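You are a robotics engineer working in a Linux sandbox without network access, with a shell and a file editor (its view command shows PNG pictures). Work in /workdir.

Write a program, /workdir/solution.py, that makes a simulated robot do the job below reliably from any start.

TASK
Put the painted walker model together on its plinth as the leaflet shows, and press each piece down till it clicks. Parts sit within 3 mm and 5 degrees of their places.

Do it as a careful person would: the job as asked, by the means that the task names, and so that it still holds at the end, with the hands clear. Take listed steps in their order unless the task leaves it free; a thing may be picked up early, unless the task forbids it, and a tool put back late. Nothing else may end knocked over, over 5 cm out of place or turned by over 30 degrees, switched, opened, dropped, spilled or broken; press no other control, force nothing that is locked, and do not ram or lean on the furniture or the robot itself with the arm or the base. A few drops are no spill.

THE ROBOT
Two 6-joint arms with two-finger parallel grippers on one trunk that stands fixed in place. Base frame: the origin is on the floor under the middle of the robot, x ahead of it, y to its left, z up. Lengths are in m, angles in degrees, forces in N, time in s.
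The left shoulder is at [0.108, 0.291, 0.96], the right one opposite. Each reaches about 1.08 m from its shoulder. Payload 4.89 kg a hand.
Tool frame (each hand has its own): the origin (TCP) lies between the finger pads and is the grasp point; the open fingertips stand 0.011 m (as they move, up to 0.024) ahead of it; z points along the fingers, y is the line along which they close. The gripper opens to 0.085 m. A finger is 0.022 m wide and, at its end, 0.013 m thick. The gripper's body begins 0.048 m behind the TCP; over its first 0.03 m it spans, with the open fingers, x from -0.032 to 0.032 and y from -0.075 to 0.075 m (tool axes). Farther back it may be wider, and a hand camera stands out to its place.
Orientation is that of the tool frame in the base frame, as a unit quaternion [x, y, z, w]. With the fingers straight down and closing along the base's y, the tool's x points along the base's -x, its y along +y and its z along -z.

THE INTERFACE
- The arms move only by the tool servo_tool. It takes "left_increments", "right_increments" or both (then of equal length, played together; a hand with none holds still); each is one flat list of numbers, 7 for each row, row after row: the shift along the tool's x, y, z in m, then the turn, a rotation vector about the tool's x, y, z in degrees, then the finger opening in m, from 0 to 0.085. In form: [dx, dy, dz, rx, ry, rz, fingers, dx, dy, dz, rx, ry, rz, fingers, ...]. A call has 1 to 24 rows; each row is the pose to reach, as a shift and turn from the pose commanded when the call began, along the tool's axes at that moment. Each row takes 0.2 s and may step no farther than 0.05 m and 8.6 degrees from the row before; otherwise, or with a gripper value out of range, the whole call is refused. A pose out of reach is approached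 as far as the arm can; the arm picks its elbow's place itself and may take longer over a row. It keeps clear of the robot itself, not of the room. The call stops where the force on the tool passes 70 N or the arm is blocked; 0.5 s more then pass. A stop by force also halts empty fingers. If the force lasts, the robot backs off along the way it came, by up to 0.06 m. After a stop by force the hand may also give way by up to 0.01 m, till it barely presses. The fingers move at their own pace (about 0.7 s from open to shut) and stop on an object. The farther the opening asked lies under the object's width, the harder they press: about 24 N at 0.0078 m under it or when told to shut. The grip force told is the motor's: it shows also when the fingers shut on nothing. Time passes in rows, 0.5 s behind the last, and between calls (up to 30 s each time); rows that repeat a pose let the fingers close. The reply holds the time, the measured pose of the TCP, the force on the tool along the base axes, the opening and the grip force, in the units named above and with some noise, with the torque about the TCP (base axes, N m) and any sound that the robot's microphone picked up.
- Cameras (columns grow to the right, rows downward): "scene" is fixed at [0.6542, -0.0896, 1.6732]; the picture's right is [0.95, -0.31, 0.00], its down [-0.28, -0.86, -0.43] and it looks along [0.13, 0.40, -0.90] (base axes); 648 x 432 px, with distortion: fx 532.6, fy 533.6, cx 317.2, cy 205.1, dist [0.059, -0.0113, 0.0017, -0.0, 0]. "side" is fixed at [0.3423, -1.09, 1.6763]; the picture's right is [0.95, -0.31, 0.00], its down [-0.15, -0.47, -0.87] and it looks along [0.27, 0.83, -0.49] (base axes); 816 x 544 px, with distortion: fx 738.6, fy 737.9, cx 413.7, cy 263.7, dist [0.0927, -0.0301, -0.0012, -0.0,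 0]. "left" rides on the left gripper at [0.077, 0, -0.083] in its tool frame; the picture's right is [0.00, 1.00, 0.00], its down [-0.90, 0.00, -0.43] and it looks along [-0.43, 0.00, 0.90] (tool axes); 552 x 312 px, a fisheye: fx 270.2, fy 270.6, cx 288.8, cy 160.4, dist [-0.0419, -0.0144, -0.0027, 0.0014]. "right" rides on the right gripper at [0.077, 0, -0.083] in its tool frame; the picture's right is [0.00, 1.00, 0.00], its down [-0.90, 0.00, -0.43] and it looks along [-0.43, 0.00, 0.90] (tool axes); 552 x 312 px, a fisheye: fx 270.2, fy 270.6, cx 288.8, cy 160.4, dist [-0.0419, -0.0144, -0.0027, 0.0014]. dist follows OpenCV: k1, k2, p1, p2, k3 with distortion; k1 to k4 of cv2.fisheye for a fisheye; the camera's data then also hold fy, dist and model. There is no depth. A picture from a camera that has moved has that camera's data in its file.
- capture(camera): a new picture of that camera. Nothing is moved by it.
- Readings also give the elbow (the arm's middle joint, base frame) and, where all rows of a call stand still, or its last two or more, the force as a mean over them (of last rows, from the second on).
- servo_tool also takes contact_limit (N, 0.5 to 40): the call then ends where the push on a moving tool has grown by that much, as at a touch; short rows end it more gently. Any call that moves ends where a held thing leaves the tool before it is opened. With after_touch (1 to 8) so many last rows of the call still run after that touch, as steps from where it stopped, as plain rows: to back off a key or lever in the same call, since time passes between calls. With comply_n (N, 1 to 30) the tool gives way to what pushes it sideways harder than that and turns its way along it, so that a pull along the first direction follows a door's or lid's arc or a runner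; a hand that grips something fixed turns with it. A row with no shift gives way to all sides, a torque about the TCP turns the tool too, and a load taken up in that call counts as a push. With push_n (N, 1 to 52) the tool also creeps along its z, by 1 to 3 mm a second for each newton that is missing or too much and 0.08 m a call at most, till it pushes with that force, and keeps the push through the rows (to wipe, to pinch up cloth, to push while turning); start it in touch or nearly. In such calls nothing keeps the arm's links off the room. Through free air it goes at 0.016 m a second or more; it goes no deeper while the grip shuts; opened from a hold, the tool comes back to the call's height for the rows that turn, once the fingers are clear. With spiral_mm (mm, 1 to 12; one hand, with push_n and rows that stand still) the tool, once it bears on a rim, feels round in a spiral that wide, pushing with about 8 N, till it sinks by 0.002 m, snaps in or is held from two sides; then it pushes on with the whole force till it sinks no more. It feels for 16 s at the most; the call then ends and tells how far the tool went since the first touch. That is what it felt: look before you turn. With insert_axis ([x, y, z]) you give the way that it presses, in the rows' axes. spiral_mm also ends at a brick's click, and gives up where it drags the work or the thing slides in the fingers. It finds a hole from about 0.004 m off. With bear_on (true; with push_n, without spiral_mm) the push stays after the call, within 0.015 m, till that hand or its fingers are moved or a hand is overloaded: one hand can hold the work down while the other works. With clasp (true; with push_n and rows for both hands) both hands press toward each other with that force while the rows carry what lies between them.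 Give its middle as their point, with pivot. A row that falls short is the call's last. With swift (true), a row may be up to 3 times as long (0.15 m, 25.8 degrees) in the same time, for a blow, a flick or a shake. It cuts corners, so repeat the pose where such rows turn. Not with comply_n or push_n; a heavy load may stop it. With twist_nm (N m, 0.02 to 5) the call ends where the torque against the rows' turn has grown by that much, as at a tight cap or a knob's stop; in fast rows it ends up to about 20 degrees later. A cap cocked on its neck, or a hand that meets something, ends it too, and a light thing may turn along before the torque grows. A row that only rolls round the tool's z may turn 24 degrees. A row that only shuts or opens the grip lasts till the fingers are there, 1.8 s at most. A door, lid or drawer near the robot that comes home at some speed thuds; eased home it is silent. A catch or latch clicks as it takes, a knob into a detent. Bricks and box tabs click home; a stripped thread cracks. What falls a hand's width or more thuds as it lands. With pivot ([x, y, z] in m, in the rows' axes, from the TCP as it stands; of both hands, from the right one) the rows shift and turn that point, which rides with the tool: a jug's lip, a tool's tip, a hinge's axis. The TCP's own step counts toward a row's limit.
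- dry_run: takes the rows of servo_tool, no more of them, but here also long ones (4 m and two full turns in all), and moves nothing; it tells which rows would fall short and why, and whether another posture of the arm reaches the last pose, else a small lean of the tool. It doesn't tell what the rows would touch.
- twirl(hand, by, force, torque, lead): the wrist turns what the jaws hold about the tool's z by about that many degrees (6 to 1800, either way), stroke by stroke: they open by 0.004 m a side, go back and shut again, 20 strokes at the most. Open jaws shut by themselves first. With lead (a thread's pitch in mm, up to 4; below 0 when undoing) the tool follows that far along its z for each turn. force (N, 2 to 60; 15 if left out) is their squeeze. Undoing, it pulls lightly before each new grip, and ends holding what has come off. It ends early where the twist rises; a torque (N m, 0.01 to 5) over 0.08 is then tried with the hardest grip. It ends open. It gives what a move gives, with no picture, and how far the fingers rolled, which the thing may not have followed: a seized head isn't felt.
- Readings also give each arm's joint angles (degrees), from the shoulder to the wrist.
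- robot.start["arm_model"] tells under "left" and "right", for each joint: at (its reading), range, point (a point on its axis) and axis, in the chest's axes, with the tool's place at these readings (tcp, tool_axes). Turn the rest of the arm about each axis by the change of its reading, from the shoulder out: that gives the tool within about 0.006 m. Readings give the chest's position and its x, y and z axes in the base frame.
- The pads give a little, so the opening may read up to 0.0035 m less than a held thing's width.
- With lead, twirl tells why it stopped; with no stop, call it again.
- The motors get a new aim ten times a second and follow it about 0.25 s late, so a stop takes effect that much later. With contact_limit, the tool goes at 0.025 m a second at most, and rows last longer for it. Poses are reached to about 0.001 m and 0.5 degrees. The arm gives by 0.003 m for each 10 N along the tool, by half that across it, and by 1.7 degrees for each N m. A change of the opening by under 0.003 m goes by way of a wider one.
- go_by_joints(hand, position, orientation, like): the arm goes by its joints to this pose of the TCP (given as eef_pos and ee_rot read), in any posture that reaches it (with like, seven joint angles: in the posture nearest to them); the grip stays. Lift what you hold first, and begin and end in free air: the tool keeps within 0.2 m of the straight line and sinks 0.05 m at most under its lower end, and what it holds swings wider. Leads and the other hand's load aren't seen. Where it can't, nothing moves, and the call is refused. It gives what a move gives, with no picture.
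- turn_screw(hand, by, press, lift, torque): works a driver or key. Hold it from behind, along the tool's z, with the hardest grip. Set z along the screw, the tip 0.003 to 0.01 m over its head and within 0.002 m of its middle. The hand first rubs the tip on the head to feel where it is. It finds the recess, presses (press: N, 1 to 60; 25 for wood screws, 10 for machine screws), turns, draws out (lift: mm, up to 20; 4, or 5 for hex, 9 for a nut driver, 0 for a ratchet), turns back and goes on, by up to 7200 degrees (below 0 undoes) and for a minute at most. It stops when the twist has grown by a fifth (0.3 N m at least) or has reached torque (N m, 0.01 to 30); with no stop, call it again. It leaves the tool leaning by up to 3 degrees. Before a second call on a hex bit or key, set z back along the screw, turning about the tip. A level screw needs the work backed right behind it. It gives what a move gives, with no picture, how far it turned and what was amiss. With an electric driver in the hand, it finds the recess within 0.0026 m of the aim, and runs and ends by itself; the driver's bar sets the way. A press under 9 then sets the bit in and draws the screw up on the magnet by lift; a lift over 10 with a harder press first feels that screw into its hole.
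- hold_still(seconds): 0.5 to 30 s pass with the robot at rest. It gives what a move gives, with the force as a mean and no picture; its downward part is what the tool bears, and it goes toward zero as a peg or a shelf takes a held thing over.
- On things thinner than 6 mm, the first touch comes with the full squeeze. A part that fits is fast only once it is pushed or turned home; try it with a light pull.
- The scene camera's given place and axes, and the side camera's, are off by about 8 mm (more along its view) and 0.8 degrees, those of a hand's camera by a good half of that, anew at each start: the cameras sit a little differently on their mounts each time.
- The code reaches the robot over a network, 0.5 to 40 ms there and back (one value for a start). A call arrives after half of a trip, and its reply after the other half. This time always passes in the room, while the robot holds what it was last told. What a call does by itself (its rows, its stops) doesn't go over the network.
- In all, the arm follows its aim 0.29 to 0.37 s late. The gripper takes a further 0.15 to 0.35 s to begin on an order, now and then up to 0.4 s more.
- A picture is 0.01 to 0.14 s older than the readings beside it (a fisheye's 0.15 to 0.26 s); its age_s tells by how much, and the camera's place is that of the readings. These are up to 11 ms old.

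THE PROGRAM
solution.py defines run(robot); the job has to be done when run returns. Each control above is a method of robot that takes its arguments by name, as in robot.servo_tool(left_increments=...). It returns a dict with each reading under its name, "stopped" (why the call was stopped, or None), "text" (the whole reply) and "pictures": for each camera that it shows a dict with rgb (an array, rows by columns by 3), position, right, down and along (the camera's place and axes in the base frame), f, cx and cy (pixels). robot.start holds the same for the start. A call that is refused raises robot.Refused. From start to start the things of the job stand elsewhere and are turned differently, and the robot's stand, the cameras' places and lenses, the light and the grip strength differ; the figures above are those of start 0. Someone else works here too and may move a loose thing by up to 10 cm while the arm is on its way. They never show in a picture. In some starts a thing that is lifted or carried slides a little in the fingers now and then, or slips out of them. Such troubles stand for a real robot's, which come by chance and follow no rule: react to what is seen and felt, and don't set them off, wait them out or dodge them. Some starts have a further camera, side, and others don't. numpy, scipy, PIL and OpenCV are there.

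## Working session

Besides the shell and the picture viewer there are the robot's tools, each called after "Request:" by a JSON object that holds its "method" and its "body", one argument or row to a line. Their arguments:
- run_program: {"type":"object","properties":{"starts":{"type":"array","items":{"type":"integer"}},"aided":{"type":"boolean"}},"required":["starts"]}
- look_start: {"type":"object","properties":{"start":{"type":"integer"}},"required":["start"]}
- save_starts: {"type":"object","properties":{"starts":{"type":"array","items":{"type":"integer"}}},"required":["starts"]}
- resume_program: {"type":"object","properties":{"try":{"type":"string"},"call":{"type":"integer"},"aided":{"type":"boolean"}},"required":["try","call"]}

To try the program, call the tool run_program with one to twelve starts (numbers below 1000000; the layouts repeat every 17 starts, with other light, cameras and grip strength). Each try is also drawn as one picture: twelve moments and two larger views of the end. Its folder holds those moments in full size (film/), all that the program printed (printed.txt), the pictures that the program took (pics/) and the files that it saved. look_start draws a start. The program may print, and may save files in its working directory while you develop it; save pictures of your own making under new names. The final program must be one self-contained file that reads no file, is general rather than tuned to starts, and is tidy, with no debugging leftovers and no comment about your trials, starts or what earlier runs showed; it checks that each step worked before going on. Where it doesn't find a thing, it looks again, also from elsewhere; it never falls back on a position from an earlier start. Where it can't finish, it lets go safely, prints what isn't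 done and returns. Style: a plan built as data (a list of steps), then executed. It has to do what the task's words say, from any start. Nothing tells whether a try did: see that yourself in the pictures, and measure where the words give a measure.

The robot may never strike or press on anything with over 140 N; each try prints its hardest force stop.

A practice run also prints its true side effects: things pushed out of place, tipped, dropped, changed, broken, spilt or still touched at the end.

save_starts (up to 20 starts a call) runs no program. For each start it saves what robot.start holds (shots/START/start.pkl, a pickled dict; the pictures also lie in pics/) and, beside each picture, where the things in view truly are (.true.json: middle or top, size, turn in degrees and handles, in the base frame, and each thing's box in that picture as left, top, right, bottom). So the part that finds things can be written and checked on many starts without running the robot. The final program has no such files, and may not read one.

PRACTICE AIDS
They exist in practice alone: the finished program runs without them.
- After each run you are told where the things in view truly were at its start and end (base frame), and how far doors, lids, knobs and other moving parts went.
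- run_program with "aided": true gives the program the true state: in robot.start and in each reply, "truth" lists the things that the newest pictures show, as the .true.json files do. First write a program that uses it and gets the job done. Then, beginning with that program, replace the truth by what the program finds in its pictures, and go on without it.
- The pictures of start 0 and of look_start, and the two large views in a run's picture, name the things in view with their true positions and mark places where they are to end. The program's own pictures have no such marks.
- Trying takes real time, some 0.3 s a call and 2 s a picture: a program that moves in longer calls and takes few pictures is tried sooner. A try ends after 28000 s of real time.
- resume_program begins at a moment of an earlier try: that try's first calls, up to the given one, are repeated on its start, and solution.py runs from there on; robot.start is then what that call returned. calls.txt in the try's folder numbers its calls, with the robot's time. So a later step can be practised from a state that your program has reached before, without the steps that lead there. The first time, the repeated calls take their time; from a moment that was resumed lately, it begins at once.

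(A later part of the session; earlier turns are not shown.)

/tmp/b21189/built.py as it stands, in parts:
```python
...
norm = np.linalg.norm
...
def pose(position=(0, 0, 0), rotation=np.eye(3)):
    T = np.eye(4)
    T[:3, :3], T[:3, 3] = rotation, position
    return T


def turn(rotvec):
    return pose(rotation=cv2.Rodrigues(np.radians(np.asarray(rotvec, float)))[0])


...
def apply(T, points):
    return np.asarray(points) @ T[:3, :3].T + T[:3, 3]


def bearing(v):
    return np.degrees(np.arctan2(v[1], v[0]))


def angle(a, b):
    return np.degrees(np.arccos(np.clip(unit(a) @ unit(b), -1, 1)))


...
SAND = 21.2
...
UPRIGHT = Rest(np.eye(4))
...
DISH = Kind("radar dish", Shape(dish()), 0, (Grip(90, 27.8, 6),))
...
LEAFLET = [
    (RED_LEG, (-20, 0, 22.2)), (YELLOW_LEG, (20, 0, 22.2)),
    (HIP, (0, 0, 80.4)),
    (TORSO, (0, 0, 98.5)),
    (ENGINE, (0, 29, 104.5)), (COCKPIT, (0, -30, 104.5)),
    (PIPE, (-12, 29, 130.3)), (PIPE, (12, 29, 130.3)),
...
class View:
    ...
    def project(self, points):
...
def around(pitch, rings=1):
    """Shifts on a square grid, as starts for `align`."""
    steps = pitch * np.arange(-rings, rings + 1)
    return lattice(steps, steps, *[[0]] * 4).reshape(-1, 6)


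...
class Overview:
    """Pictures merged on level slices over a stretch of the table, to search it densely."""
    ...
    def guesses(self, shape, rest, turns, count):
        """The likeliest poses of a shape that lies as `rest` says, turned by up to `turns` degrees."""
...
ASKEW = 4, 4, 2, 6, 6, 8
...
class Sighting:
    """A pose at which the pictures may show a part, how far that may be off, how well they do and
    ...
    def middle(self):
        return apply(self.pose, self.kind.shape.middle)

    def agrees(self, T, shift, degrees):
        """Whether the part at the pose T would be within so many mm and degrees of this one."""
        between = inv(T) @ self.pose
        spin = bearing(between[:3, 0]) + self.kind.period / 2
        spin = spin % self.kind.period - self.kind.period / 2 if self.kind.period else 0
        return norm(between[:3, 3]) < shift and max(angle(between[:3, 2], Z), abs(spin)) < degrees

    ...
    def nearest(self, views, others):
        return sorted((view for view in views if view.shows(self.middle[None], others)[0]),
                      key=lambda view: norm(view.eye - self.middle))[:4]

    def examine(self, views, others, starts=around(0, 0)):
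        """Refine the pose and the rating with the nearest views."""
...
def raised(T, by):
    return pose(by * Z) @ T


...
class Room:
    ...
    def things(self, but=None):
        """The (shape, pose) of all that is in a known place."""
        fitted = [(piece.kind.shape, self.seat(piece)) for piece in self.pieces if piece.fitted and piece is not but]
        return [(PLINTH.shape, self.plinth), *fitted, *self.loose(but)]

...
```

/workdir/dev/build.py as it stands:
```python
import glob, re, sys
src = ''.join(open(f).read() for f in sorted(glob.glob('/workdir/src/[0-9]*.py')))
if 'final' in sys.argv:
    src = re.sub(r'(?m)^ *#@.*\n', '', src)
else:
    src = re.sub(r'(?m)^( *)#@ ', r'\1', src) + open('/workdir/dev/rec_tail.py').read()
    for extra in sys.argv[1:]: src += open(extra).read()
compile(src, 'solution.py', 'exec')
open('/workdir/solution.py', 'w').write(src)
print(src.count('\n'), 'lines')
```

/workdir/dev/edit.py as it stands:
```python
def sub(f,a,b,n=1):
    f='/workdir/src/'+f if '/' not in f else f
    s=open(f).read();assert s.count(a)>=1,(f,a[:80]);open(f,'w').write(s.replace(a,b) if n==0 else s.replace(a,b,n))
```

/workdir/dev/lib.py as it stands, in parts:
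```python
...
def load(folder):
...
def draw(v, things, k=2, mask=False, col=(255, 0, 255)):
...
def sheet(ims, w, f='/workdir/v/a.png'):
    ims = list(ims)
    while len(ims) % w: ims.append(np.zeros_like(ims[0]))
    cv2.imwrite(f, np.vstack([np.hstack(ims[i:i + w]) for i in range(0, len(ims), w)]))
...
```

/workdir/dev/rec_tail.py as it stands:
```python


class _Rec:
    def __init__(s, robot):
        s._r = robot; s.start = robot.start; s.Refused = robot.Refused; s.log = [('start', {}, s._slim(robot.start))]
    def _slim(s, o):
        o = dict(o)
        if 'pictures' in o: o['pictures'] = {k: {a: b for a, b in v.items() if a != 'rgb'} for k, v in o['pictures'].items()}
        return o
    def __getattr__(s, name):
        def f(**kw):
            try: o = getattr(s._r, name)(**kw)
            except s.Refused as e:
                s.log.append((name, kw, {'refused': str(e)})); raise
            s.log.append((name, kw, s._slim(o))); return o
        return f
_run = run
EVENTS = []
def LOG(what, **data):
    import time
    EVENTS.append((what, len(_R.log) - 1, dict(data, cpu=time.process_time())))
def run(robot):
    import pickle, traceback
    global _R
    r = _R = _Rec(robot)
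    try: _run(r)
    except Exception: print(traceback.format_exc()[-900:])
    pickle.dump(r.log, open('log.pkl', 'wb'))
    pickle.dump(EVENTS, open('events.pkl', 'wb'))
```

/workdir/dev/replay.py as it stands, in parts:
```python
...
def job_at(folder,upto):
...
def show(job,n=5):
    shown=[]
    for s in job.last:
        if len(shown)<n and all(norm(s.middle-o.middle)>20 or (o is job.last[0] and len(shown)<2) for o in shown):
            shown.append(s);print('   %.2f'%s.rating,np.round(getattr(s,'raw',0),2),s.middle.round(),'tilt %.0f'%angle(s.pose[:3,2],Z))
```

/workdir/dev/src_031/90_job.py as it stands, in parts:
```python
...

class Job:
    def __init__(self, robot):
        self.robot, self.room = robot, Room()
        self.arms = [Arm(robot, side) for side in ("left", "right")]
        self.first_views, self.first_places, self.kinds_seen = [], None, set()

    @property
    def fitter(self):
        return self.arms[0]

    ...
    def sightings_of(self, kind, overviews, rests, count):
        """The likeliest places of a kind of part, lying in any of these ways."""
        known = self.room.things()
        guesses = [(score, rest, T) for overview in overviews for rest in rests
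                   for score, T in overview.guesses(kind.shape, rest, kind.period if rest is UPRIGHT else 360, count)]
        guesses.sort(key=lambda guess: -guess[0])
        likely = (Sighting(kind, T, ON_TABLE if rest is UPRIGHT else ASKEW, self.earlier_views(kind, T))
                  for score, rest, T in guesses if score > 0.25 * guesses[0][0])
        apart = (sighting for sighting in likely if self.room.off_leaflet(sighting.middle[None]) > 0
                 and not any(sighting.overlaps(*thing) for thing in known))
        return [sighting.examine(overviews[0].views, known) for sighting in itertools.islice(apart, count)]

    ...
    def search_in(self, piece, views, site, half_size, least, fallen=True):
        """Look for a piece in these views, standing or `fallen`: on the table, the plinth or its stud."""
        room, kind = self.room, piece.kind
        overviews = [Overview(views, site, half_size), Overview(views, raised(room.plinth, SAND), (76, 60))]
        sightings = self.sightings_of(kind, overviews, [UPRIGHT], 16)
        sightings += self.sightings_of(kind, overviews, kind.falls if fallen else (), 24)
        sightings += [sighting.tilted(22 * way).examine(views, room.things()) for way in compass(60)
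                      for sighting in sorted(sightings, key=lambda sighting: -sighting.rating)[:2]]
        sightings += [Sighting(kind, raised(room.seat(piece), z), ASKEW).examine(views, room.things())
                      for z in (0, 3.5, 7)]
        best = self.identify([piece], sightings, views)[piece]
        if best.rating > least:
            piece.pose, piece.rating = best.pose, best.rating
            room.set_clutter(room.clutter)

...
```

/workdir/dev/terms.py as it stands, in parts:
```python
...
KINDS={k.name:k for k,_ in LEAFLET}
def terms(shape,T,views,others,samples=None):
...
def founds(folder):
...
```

```bash
cd /workdir/dev; cat > t_dish8.py <<'E'
from replay import *
from terms import terms
print([round(angle(r.pose[:3,2],Z)) for r in DISH.falls])
ims=[]
for f,up,lo,hi,c,yaw in (('032_start16',290,291,308,(876,149,750),-106),('032_start6',432,433,450,(840,163,750),125)):
    job,cur,views=job_at(f,up);cur.pose=None;V=views(lo,hi)
    rest=min(DISH.falls,key=lambda r:abs(angle(r.pose[:3,2],Z)-68))
    best=[]
    for y in range(0,360,15):
        T=pose((c[0],c[1],job.room.level))@turn(y*Z)@rest.pose
        s=Sighting(DISH,T,ASKEW).examine(V,job.room.things(),around(3))
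        best.append((s.rating,y,s))
    best.sort(key=lambda b:-b[0])
    for r,y,s in best[:4]: print(f,round(r,2),y,s.middle.round(),round(angle(s.pose[:3,2],Z)),round(bearing(s.pose[:3,2])),terms(DISH.shape,s.pose,s.nearest(V,[]),[]))
    s=best[0][2]
    for v in s.nearest(V,[])+[V[0]]:
        u=v.project(s.middle)
        ims.append(cv2.getRectSubPix(draw(v,[(DISH.shape,s.pose)],4),(300,300),tuple(map(float,4*u))))
    for v in s.nearest(V,[])+[V[0]]:
        u=v.project(s.middle)
        ims.append(cv2.getRectSubPix(draw(v,[],4),(300,300),tuple(map(float,4*u))))
sheet(ims,5)
E
OMP_NUM_THREADS=1 OPENBLAS_NUM_THREADS=1 timeout 500 python3 t_dish8.py
```

```text
[69, 158, 180]
032_start16 0.56 15 [878. 149. 751.] 66 4 (np.float64(0.5556066369216981), np.float64(0.5670986847486218), {'iron': np.float64(0.4629660545080104), 'brass': np.float64(0.43031388040002155), 'steel': np.float64(0.6365191262098124)})
032_start16 0.56 345 [878. 149. 751.] 66 4 (np.float64(0.5456291440429352), np.float64(0.5648927069666456), {'iron': np.float64(0.4512573372170696), 'brass': np.float64(0.43907199881978626), 'steel': np.float64(0.6416407473558132)})
032_start16 0.55 0 [878. 149. 751.] 67 4 (np.float64(0.5424144578227116), np.float64(0.5626610022691331), {'iron': np.float64(0.4477616332957187), 'brass': np.float64(0.4351197312455218), 'steel': np.float64(0.6413319036476812)})
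032_start16 0.08 105 [880. 148. 750.] 69 103 (np.float64(0.22632417135824923), np.float64(0.48958296105333365), {'iron': np.float64(0.664846397018714), 'brass': np.float64(0.0007181056496862532), 'steel': np.float64(0.5774188057533265)})
032_start6 0.55 30 [842. 164. 750.] 66 18 (np.float64(0.5149670242626336), np.float64(0.5781464387521602), {'iron': np.float64(0.46736799699018633), 'brass': np.float64(0.32812233350482306), 'steel': np.float64(0.7199283955295787)})
032_start6 0.54 15 [842. 163. 750.] 66 18 (np.float64(0.5121917183502144), np.float64(0.5767944357073398), {'iron': np.float64(0.46760126613860814), 'brass': np.float64(0.31922572674049343), 'steel': np.float64(0.7210309409637111)})
032_start6 0.53 0 [842. 163. 750.] 66 17 (np.float64(0.49684187287109616), np.float64(0.5728851675329628), {'iron': np.float64(0.46478910233411225), 'brass': np.float64(0.30061293987436766), 'steel': np.float64(0.7232453297474779)})
032_start6 0.11 225 [843. 165. 751.] 72 -130 (np.float64(0.25931573380366696), np.float64(0.4580759776831698), {'iron': np.float64(0.618751256268369), 'brass': np.float64(0.0024043375464077614), 'steel': np.float64(0.5501259293147824)})
```

```bash
cd /workdir/dev; cat > t_dish9.py <<'E'
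from replay import *
from terms import terms
for f,up,lo,hi,c,b in (('032_start16',290,291,302,(878,149,751),4),('032_start6',432,433,444,(842,164,750),18)):
    job,cur,views=job_at(f,up);cur.pose=None;V=views(lo,hi);print(len(V))
    E=pickle.load(open('/workdir/runs/'+f+'/events.pkl','rb'))
    near=[d['to'] for w,i,d in E if w=='plan' and i<=up][-1][:3,3];print(near)
    site=pose((*near[:2],job.room.level))
    ovs=[Overview(V,site,(150,150)), Overview(V, raised(job.room.plinth, SAND), (76, 60))]
    g=sorted(((sc,k,n,U) for k,ov in enumerate(ovs) for n,r in enumerate(DISH.falls) for sc,U in ov.guesses(DISH.shape,r,360,24)),key=lambda g:-g[0])
    for n,(sc,k,r,U) in enumerate(g[:60]):
        m=apply(U,DISH.shape.middle)
        print(n,round(float(sc),3),k,r,m.round(),round(bearing(U[:3,2])),'<<<' if norm(m-c)<14 else '')
E
OMP_NUM_THREADS=1 OPENBLAS_NUM_THREADS=1 timeout 500 python3 t_dish9.py | awk 'NR<28 || /<<</ || (NR>62 && NR<90)'
```

```text
5
[865.5  164.1  798.62]
0 0.228 0 2 [883. 152. 753.] -135 <<<
1 0.227 0 2 [883. 152. 753.] -90 <<<
2 0.226 0 2 [883. 150. 753.] 135 <<<
3 0.226 0 2 [883. 150. 753.] 45 <<<
4 0.225 0 2 [883. 152. 753.] -45 <<<
5 0.219 0 2 [883. 152. 753.] 180 <<<
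6 0.216 0 2 [883. 152. 753.] 90 <<<
7 0.212 0 2 [883. 152. 753.] 0 <<<
8 0.206 0 1 [885. 152. 753.] -90 <<<
9 0.202 1 0 [655. 340. 773.] 19 
10 0.2 1 0 [654. 332. 773.] -131 
11 0.19 0 1 [885. 150. 753.] 90 <<<
12 0.19 1 1 [658. 330. 774.] 169 
13 0.189 0 1 [883. 152. 753.] 0 <<<
14 0.188 1 0 [668. 305. 773.] -86 
15 0.183 1 1 [654. 336. 774.] 4 
16 0.182 1 1 [652. 338. 774.] -86 
17 0.182 1 0 [650. 338. 773.] 64 
18 0.176 1 0 [650. 328. 773.] -56 
19 0.174 0 1 [879. 150. 753.] -165 <<<
20 0.172 0 1 [879. 150. 753.] 150 <<<
21 0.171 1 1 [649. 342. 774.] 125 
22 0.166 0 1 [841. 288. 753.] 45 
23 0.164 0 1 [885. 152. 753.] -45 <<<
24 0.163 0 2 [891. 248. 753.] 165 
27 0.158 0 1 [885. 150. 753.] 45 <<<
5
[851.58 184.71 796.01]
0 0.338 1 1 [686. 326. 774.] 96 
1 0.287 0 2 [904. 315. 753.] -105 
2 0.269 0 2 [904. 315. 753.] 120 
3 0.261 0 2 [904. 315. 753.] 165 
4 0.261 0 2 [904. 315. 753.] 15 
5 0.258 0 2 [844. 163. 753.] 135 <<<
6 0.256 0 2 [904. 315. 753.] 60 
7 0.253 0 2 [844. 165. 753.] -120 <<<
8 0.25 0 2 [844. 165. 753.] -60 <<<
9 0.249 0 2 [844. 165. 753.] 90 <<<
10 0.244 0 2 [904. 315. 753.] -60 
11 0.244 0 2 [844. 165. 753.] 45 <<<
12 0.242 0 2 [848. 165. 753.] 180 <<<
13 0.242 0 2 [844. 165. 753.] 0 <<<
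14 0.242 0 1 [850. 167. 752.] -75 <<<
15 0.24 0 2 [904. 315. 753.] -150 
16 0.237 0 1 [844. 165. 752.] 150 <<<
17 0.234 1 1 [688. 309. 774.] 126 
18 0.231 1 1 [690. 309. 774.] -54 
19 0.231 1 1 [684. 318. 774.] -114 
20 0.227 1 0 [691. 317. 772.] 21 
21 0.214 0 1 [840. 165. 752.] 30 <<<
22 0.211 1 1 [683. 314. 774.] -159 
23 0.204 1 0 [690. 307. 772.] 96 
24 0.202 0 1 [898. 313. 752.] 45 
25 0.202 0 1 [844. 163. 752.] 90 <<<
27 0.199 0 1 [844. 165. 752.] -120 <<<
31 0.194 0 1 [848. 167. 752.] -30 <<<
39 0.187 0 1 [842. 167. 752.] -165 <<<
50 0.162 0 1 [854. 165. 752.] 45 <<<
58 0.157 0 0 [842. 165. 751.] 15 <<<
```

View /workdir/v/a.png

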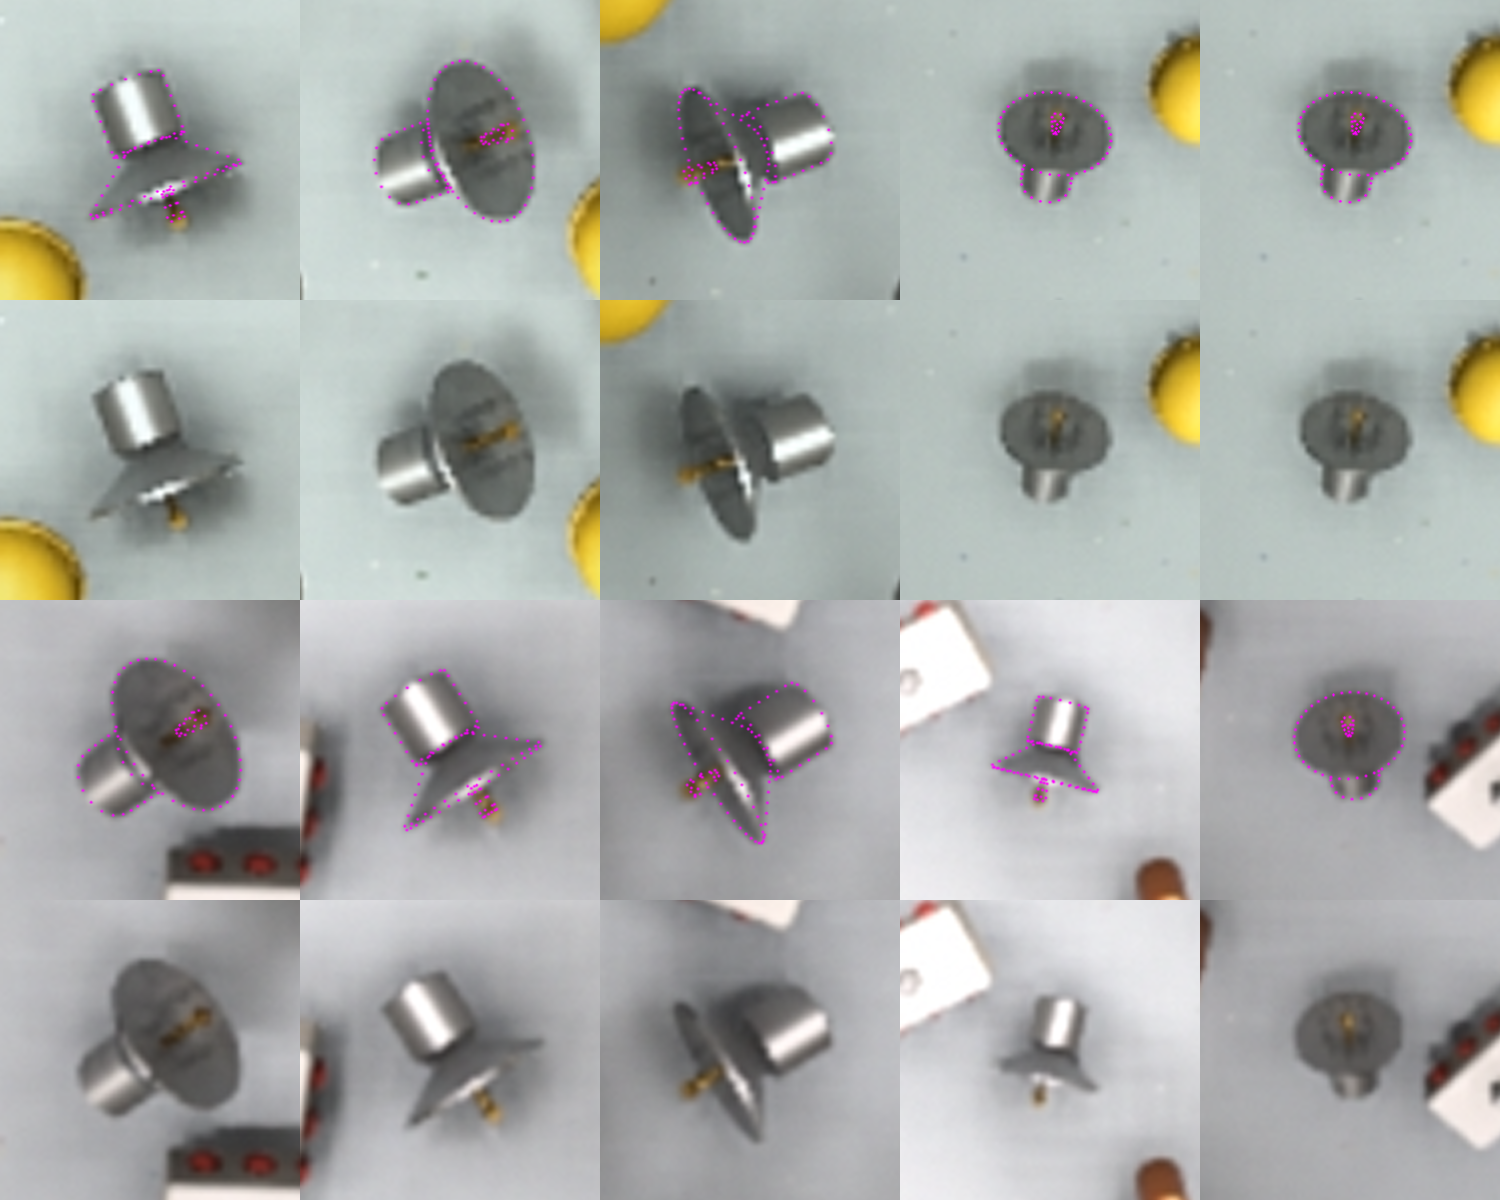

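```bash
cd /workdir/dev; cp -r ../src src_032; cat t_wood.py; python3 - <<'E'
from edit import sub
sub('/workdir/src/90_job.py','''        guesses = [(score, rest, T) for overview in overviews for rest in rests
                   for score, T in overview.guesses(kind.shape, rest, kind.period if rest is UPRIGHT else 360, count)]
''','''        turns = {rest: kind.period if abs(rest.pose[2, 2]) > 0.999 else 360 for rest in rests}
        guesses = [(score, rest, T) for overview in overviews for rest in rests
                   for score, T in overview.guesses(kind.shape, rest, turns[rest], count)]
''')
sub('/workdir/src/90_job.py','''        sightings += self.sightings_of(kind, overviews, kind.falls if fallen else (), 24)
''','''        if fallen:
            sightings += self.sightings_of(kind, overviews, kind.falls, 24)
            for x, y, _ in likeliest_places(sightings, 2):
                patch = Overview(views, pose((x, y, room.level)), (kind.shape.radius + 16,) * 2)
                sightings += [seen for rest in kind.falls for seen in self.sightings_of(kind, [patch], [rest], 3)]
''')
sub('/workdir/src/90_job.py','''class Job:
''','''def likeliest_places(sightings, count):
    """Where the best sightings lie, no place twice."""
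    places = []
    for sighting in sorted(sightings, key=lambda sighting: -sighting.rating):
        if all(norm(sighting.middle - place) > 25 for place in places):
            places.append(sighting.middle)
    return places[:count]


class Job:
''')
E
cat edit.py
cat > t_dish10.py <<'E'
from replay import *
print({k.name:len(k.falls) for k,_ in LEAFLET})
for f,up,lo,hi,c,b in (('032_start16',290,291,302,(878,149,751),4),('032_start6',432,433,444,(842,164,750),18)):
    job,cur,views=job_at(f,up);cur.pose=None;V=views(lo,hi)
    E=pickle.load(open('/workdir/runs/'+f+'/events.pkl','rb'))
    near=[d['to'] for w,i,d in E if w=='plan' and i<=up][-1][:3,3]
    t=time.time();job.search_in(cur,V,pose((*near[:2],job.room.level)),(150,150),9);print(f,c,round(time.time()-t,1),'s',len(job.last));show(job)
E
OMP_NUM_THREADS=1 OPENBLAS_NUM_THREADS=1 timeout 500 python3 t_dish10.py
```

```text
from terms import *
log,E,get=views_of('/workdir/runs/028_start7');ims=[];out=[]
print([d['balance'] for w,i,d in E if w=='calibrated'])
for k,P,lo,hi in((POD,(1088,455,741),100,121),(DISH,(997,441,741),234,261)):
    V=[get(i) for i,(n,kw,o) in enumerate(log) if n=='capture' and lo<=i<=hi];c=[]
    for rest in k.falls[:1 if k is DISH else 9]:
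        for yaw in range(0,360,20):
            s=Sighting(k,pose(P)@turn(yaw*Z)@rest.pose,ASKEW).examine(V,[],around(4) if k is DISH else around(0,0));c.append((terms(k.shape,s.pose,s.nearest(V,[]),[])[0],s))
    s=max(c,key=lambda x:x[0])[1];out.append(s.pose);print(k.name,'tilt %.0f'%angle(s.pose[:3,2],Z),s.middle,'rating %.2f'%s.rating,[round(angle(r.pose[:3,2],Z)) for r in k.falls])
    for v in V:
        if not v.shows(s.middle[None])[0]: continue
        S={};e,col,per=terms(k.shape,s.pose,[v],[],S)
        print('  d %.0f edge %.2f col %.2f'%(norm(v.eye-s.middle),e,col),' '.join('%s %.2f (%.0f %.0f %.0f up%.1f)'%(p,per[p],*np.median(x[0][:,:2],0),np.exp(np.median(x[0][:,2])),np.median(x[0][:,3])) for p,x in S.items()))
    ov=Overview(V[:5],pose(P),(150,150));g=sorted(((sc,T) for r in k.falls for sc,T in ov.guesses(k.shape,r,360,6)),key=lambda g:-g[0])
    print('  guesses',[(round(float(sc),3),round(norm(apply(T,k.shape.middle)-s.middle)),round(angle(T[:3,2],s.pose[:3,2]))) for sc,T in g[:8]])
pickle.dump(out,open('wood.pkl','wb'))
def sub(f,a,b,n=1):
    f='/workdir/src/'+f if '/' not in f else f
    s=open(f).read();assert s.count(a)>=1,(f,a[:80]);open(f,'w').write(s.replace(a,b) if n==0 else s.replace(a,b,n))
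{'red leg': 4, 'yellow leg': 4, 'hip block': 4, 'torso': 9, 'engine': 4, 'cockpit': 7, 'exhaust pipe': 1, 'drill arm': 4, 'claw arm': 4, 'red dome': 4, 'yellow dome': 4, 'signal pod': 7, 'radar dish': 3}
032_start16 (878, 149, 751) 9.6 s 69
   0.51 [0.51 0.03] [878. 149. 750.] tilt 65
   0.51 [0.51 0.03] [878. 149. 750.] tilt 65
   0.14 [0.14 0.06] [891. 246. 751.] tilt 165
   0.10 [0.1 0. ] [952.  19. 752.] tilt 160
   0.05 [0.08 0.15] [881.  14. 753.] tilt 0
032_start6 (842, 164, 750) 5.8 s 55
   0.47 [0.47 0.  ] [842. 163. 750.] tilt 67
   0.47 [0.47 0.  ] [842. 164. 750.] tilt 68
   0.09 [0.09 0.  ] [711. 272. 905.] tilt 2
   0.08 [0.08 0.  ] [648. 294. 774.] tilt 0
   0.08 [0.08 0.  ] [813. 317. 753.] tilt 0
```

```bash
cd /workdir/dev; cat > t_reg.py <<'E'
from replay import *
from terms import founds, KINDS
for f in sum((sorted(glob.glob('/workdir/runs/'+a+'*')) for a in sys.argv[1:]),[]):
    name=os.path.basename(f)
    try: L=[(i,d,V) for i,first,d,V in founds(f) if not first and d['rating']>.34 and len(V)>=5]
    except Exception as e: print(name,repr(e));continue
    for i,d,V in L:
        job,cur,views=job_at(name,i-0.5)
        c=[p for p in job.room.pieces if p.kind.name==d['name'] and not p.fitted]
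        piece=cur if cur is not None and cur.kind.name==d['name'] else min(c,key=lambda p:0 if p.pose is None else norm((p.pose-d['pose'])[:3,3]))
        piece.pose=None;piece.fitted=False
        t=time.time();job.search_in(piece,V[-9:],pose((*(d['pose'][:2,3]+(20,-15)),job.room.level)),(150,150),0.0)
        s=Sighting(piece.kind,piece.pose)
        print(name,i,d['name'],'old %.2f tilt %.0f'%(d['rating'],angle(d['pose'][:3,2],Z)),'new %.2f tilt %.0f'%(piece.rating,angle(piece.pose[:3,2],Z)),'OK' if s.agrees(d['pose'],4,10) else 'DIFF %.0f'%norm((piece.pose-d['pose'])[:3,3]),'%.0fs'%(time.time()-t),flush=True)
E
export OMP_NUM_THREADS=1 OPENBLAS_NUM_THREADS=1; (timeout 560 python3 t_reg.py 028 030 > /tmp/r1.txt 2>&1 &) ; timeout 560 python3 t_reg.py 032 029 > /tmp/r2.txt 2>&1; sleep 5; cat /tmp/r1.txt /tmp/r2.txt
```

```text
028_start12 72 hip block old 0.47 tilt 0 new 0.56 tilt 0 OK 17s
028_start12 116 cockpit old 0.49 tilt 85 new 0.56 tilt 85 OK 16s
028_start12 154 red leg old 0.48 tilt 98 new 0.59 tilt 99 OK 14s
028_start12 207 exhaust pipe old 0.51 tilt 89 new 0.60 tilt 89 OK 4s
028_start12 267 red dome old 0.75 tilt 0 new 0.82 tilt 0 OK 7s
028_start13 57 torso old 0.65 tilt 0 new 0.65 tilt 0 OK 24s
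028_start13 102 red dome old 0.80 tilt 0 new 0.86 tilt 0 OK 7s
028_start13 147 exhaust pipe old 0.48 tilt 90 new 0.60 tilt 90 OK 5s
028_start13 185 drill arm old 0.63 tilt 93 new 0.63 tilt 93 OK 17s
028_start13 201 drill arm old 0.66 tilt 93 new 0.66 tilt 93 OK 14s
028_start13 228 drill arm old 0.59 tilt 0 new 0.59 tilt 0 OK 19s
028_start13 228 exhaust pipe old 0.59 tilt 0 new 0.60 tilt 0 OK 2s
028_start13 261 engine old 0.64 tilt 91 new 0.65 tilt 91 OK 12s
028_start13 293 engine old 0.69 tilt 90 new 0.70 tilt 90 OK 10s
028_start13 326 engine old 0.78 tilt 0 new 0.81 tilt 0 OK 11s
028_start4 64 cockpit old 0.62 tilt 93 new 0.66 tilt 92 OK 25s
028_start4 86 cockpit old 0.65 tilt 91 new 0.68 tilt 93 OK 20s
028_start4 115 cockpit old 0.70 tilt 0 new 0.76 tilt 0 OK 13s
028_start4 139 radar dish old 0.61 tilt 178 new 0.61 tilt 179 OK 10s
028_start4 163 radar dish old 0.64 tilt 179 new 0.65 tilt 179 OK 9s
028_start4 185 radar dish old 0.64 tilt 180 new 0.65 tilt 179 OK 9s
028_start4 212 radar dish old 0.63 tilt 179 new 0.64 tilt 179 OK 11s
028_start4 239 radar dish old 0.63 tilt 178 new 0.64 tilt 178 OK 13s
028_start4 275 radar dish old 0.55 tilt 69 new 0.58 tilt 69 OK 10s
028_start4 320 engine old 0.64 tilt 91 new 0.66 tilt 91 OK 13s
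028_start4 366 red dome old 0.77 tilt 0 new 0.83 tilt 0 OK 8s
028_start4 412 yellow dome old 0.73 tilt 0 new 0.85 tilt 0 OK 8s
028_start5 65 drill arm old 0.64 tilt 93 new 0.64 tilt 93 OK 21s
028_start5 94 drill arm old 0.52 tilt 0 new 0.59 tilt 0 OK 18s
028_start5 122 yellow leg old 0.59 tilt 99 new 0.64 tilt 98 OK 28s
028_start5 166 radar dish old 0.72 tilt 67 new 0.75 tilt 67 OK 13s
028_start5 213 cockpit old 0.75 tilt 89 new 0.77 tilt 90 OK 18s
028_start5 248 cockpit old 0.65 tilt 92 new 0.71 tilt 90 OK 17s
028_start5 294 hip block old 0.61 tilt 0 new 0.63 tilt 0 OK 14s
028_start7 75 cockpit old 0.48 tilt 0 new 0.57 tilt 0 OK 17s
028_start7 205 engine old 0.58 tilt 91 new 0.69 tilt 91 OK 15s
028_start7 369 red dome old 0.68 tilt 0 new 0.74 tilt 0 OK 8s
028_start9 61 torso old 0.65 tilt 0 new 0.66 tilt 0 OK 31s
028_start9 99 cockpit old 0.55 tilt 91 new 0.58 tilt 91 OK 16s
032_start16 167 yellow dome old 0.81 tilt 0 new 0.81 tilt 0 OK 11s
032_start16 199 red dome old 0.82 tilt 0 new 0.82 tilt 0 OK 11s
032_start16 229 signal pod old 0.68 tilt 90 new 0.68 tilt 89 OK 16s
032_start16 278 signal pod old 0.75 tilt 0 new 0.75 tilt 0 OK 15s
032_start2 173 red dome old 0.80 tilt 0 new 0.80 tilt 0 OK 8s
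032_start2 203 yellow dome old 0.84 tilt 0 new 0.84 tilt 0 OK 7s
032_start2 226 claw arm old 0.64 tilt 66 new 0.64 tilt 66 OK 15s
032_start2 234 yellow dome old 0.81 tilt 0 new 0.81 tilt 0 OK 7s
032_start2 280 radar dish old 0.60 tilt 67 new 0.60 tilt 67 OK 10s
032_start5 191 red dome old 0.73 tilt 180 new 0.73 tilt 179 OK 13s
032_start5 216 red dome old 0.78 tilt 90 new 0.79 tilt 91 OK 9s
032_start5 261 yellow dome old 0.84 tilt 0 new 0.84 tilt 0 OK 10s
032_start5 307 cockpit old 0.73 tilt 92 new 0.74 tilt 91 OK 18s
032_start5 333 cockpit old 0.75 tilt 0 new 0.75 tilt 0 OK 12s
032_start5 354 claw arm old 0.63 tilt 93 new 0.63 tilt 93 OK 18s
032_start5 368 claw arm old 0.65 tilt 93 new 0.65 tilt 93 OK 17s
032_start6 167 red dome old 0.77 tilt 89 new 0.77 tilt 89 OK 7s
032_start6 231 red dome old 0.83 tilt 0 new 0.83 tilt 0 OK 5s
032_start6 231 claw arm old 0.62 tilt 0 new 0.62 tilt 0 OK 17s
032_start6 260 yellow dome old 0.77 tilt 178 new 0.77 tilt 177 OK 5s
032_start6 294 yellow dome old 0.82 tilt 179 new 0.82 tilt 178 OK 6s
032_start6 320 yellow dome old 0.80 tilt 89 new 0.80 tilt 90 OK 6s
032_start6 356 yellow dome old 0.86 tilt 0 new 0.86 tilt 0 OK 7s
032_start6 387 signal pod old 0.71 tilt 89 new 0.71 tilt 89 OK 15s
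032_start6 420 signal pod old 0.76 tilt 0 new 0.76 tilt 0 OK 23s
029_start0 56 hip block old 0.69 tilt 90 new 0.69 tilt 90 OK 13s
029_start0 90 hip block old 0.68 tilt 0 new 0.68 tilt 0 OK 15s
029_start0 121 cockpit old 0.62 tilt 92 new 0.62 tilt 92 OK 23s
029_start0 160 engine old 0.71 tilt 91 new 0.71 tilt 91 OK 13s
029_start0 198 torso old 0.63 tilt 0 new 0.63 tilt 0 OK 33s
029_start0 222 red leg old 0.50 tilt 0 new 0.51 tilt 0 OK 17s
029_start0 263 yellow dome old 0.80 tilt 0 new 0.80 tilt 0 OK 6s
029_start10 72 cockpit old 0.65 tilt 91 new 0.65 tilt 91 OK 13s
029_start10 116 signal pod old 0.73 tilt 92 new 0.74 tilt 87 OK 13s
029_start10 195 engine old 0.76 tilt 0 new 0.77 tilt 0 OK 8s
029_start10 218 claw arm old 0.60 tilt 66 new 0.60 tilt 66 OK 16s
029_start10 264 exhaust pipe old 0.47 tilt 91 new 0.47 tilt 90 OK 7s
029_start10 292 exhaust pipe old 0.50 tilt 0 new 0.49 tilt 0 OK 5s
029_start10 315 torso old 0.60 tilt 0 new 0.60 tilt 0 OK 23s
029_start13 57 radar dish old 0.61 tilt 179 new 0.60 tilt 179 OK 7s
029_start21 65 signal pod old 0.61 tilt 88 new 0.60 tilt 88 OK 18s
029_start21 99 signal pod old 0.67 tilt 90 new 0.67 tilt 90 OK 18s
029_start21 137 radar dish old 0.64 tilt 180 new 0.64 tilt 179 OK 7s
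```

```bash
cd /workdir/dev; pkill -f t_reg.py; python3 build.py final; awk 'length>120' ../solution.py; grep -n 'LOG\|#@\|globals' ../solution.py; cp ../solution.py final_033.py; cp -r ../src src_033; python3 -m pyflakes ../solution.py 2>&1 | head; rm -rf /tmp/b[0-9]*; df -h /workdir | tail -1; free -m
```

```text
1863 lines
python3.13: No module named pyflakes
/dev/vda        252G  4.9G   77G   7% /
               total        used        free      shared  buff/cache   available
Mem:            3987         414        3250          13         586        3572
Swap:              0           0           0
```

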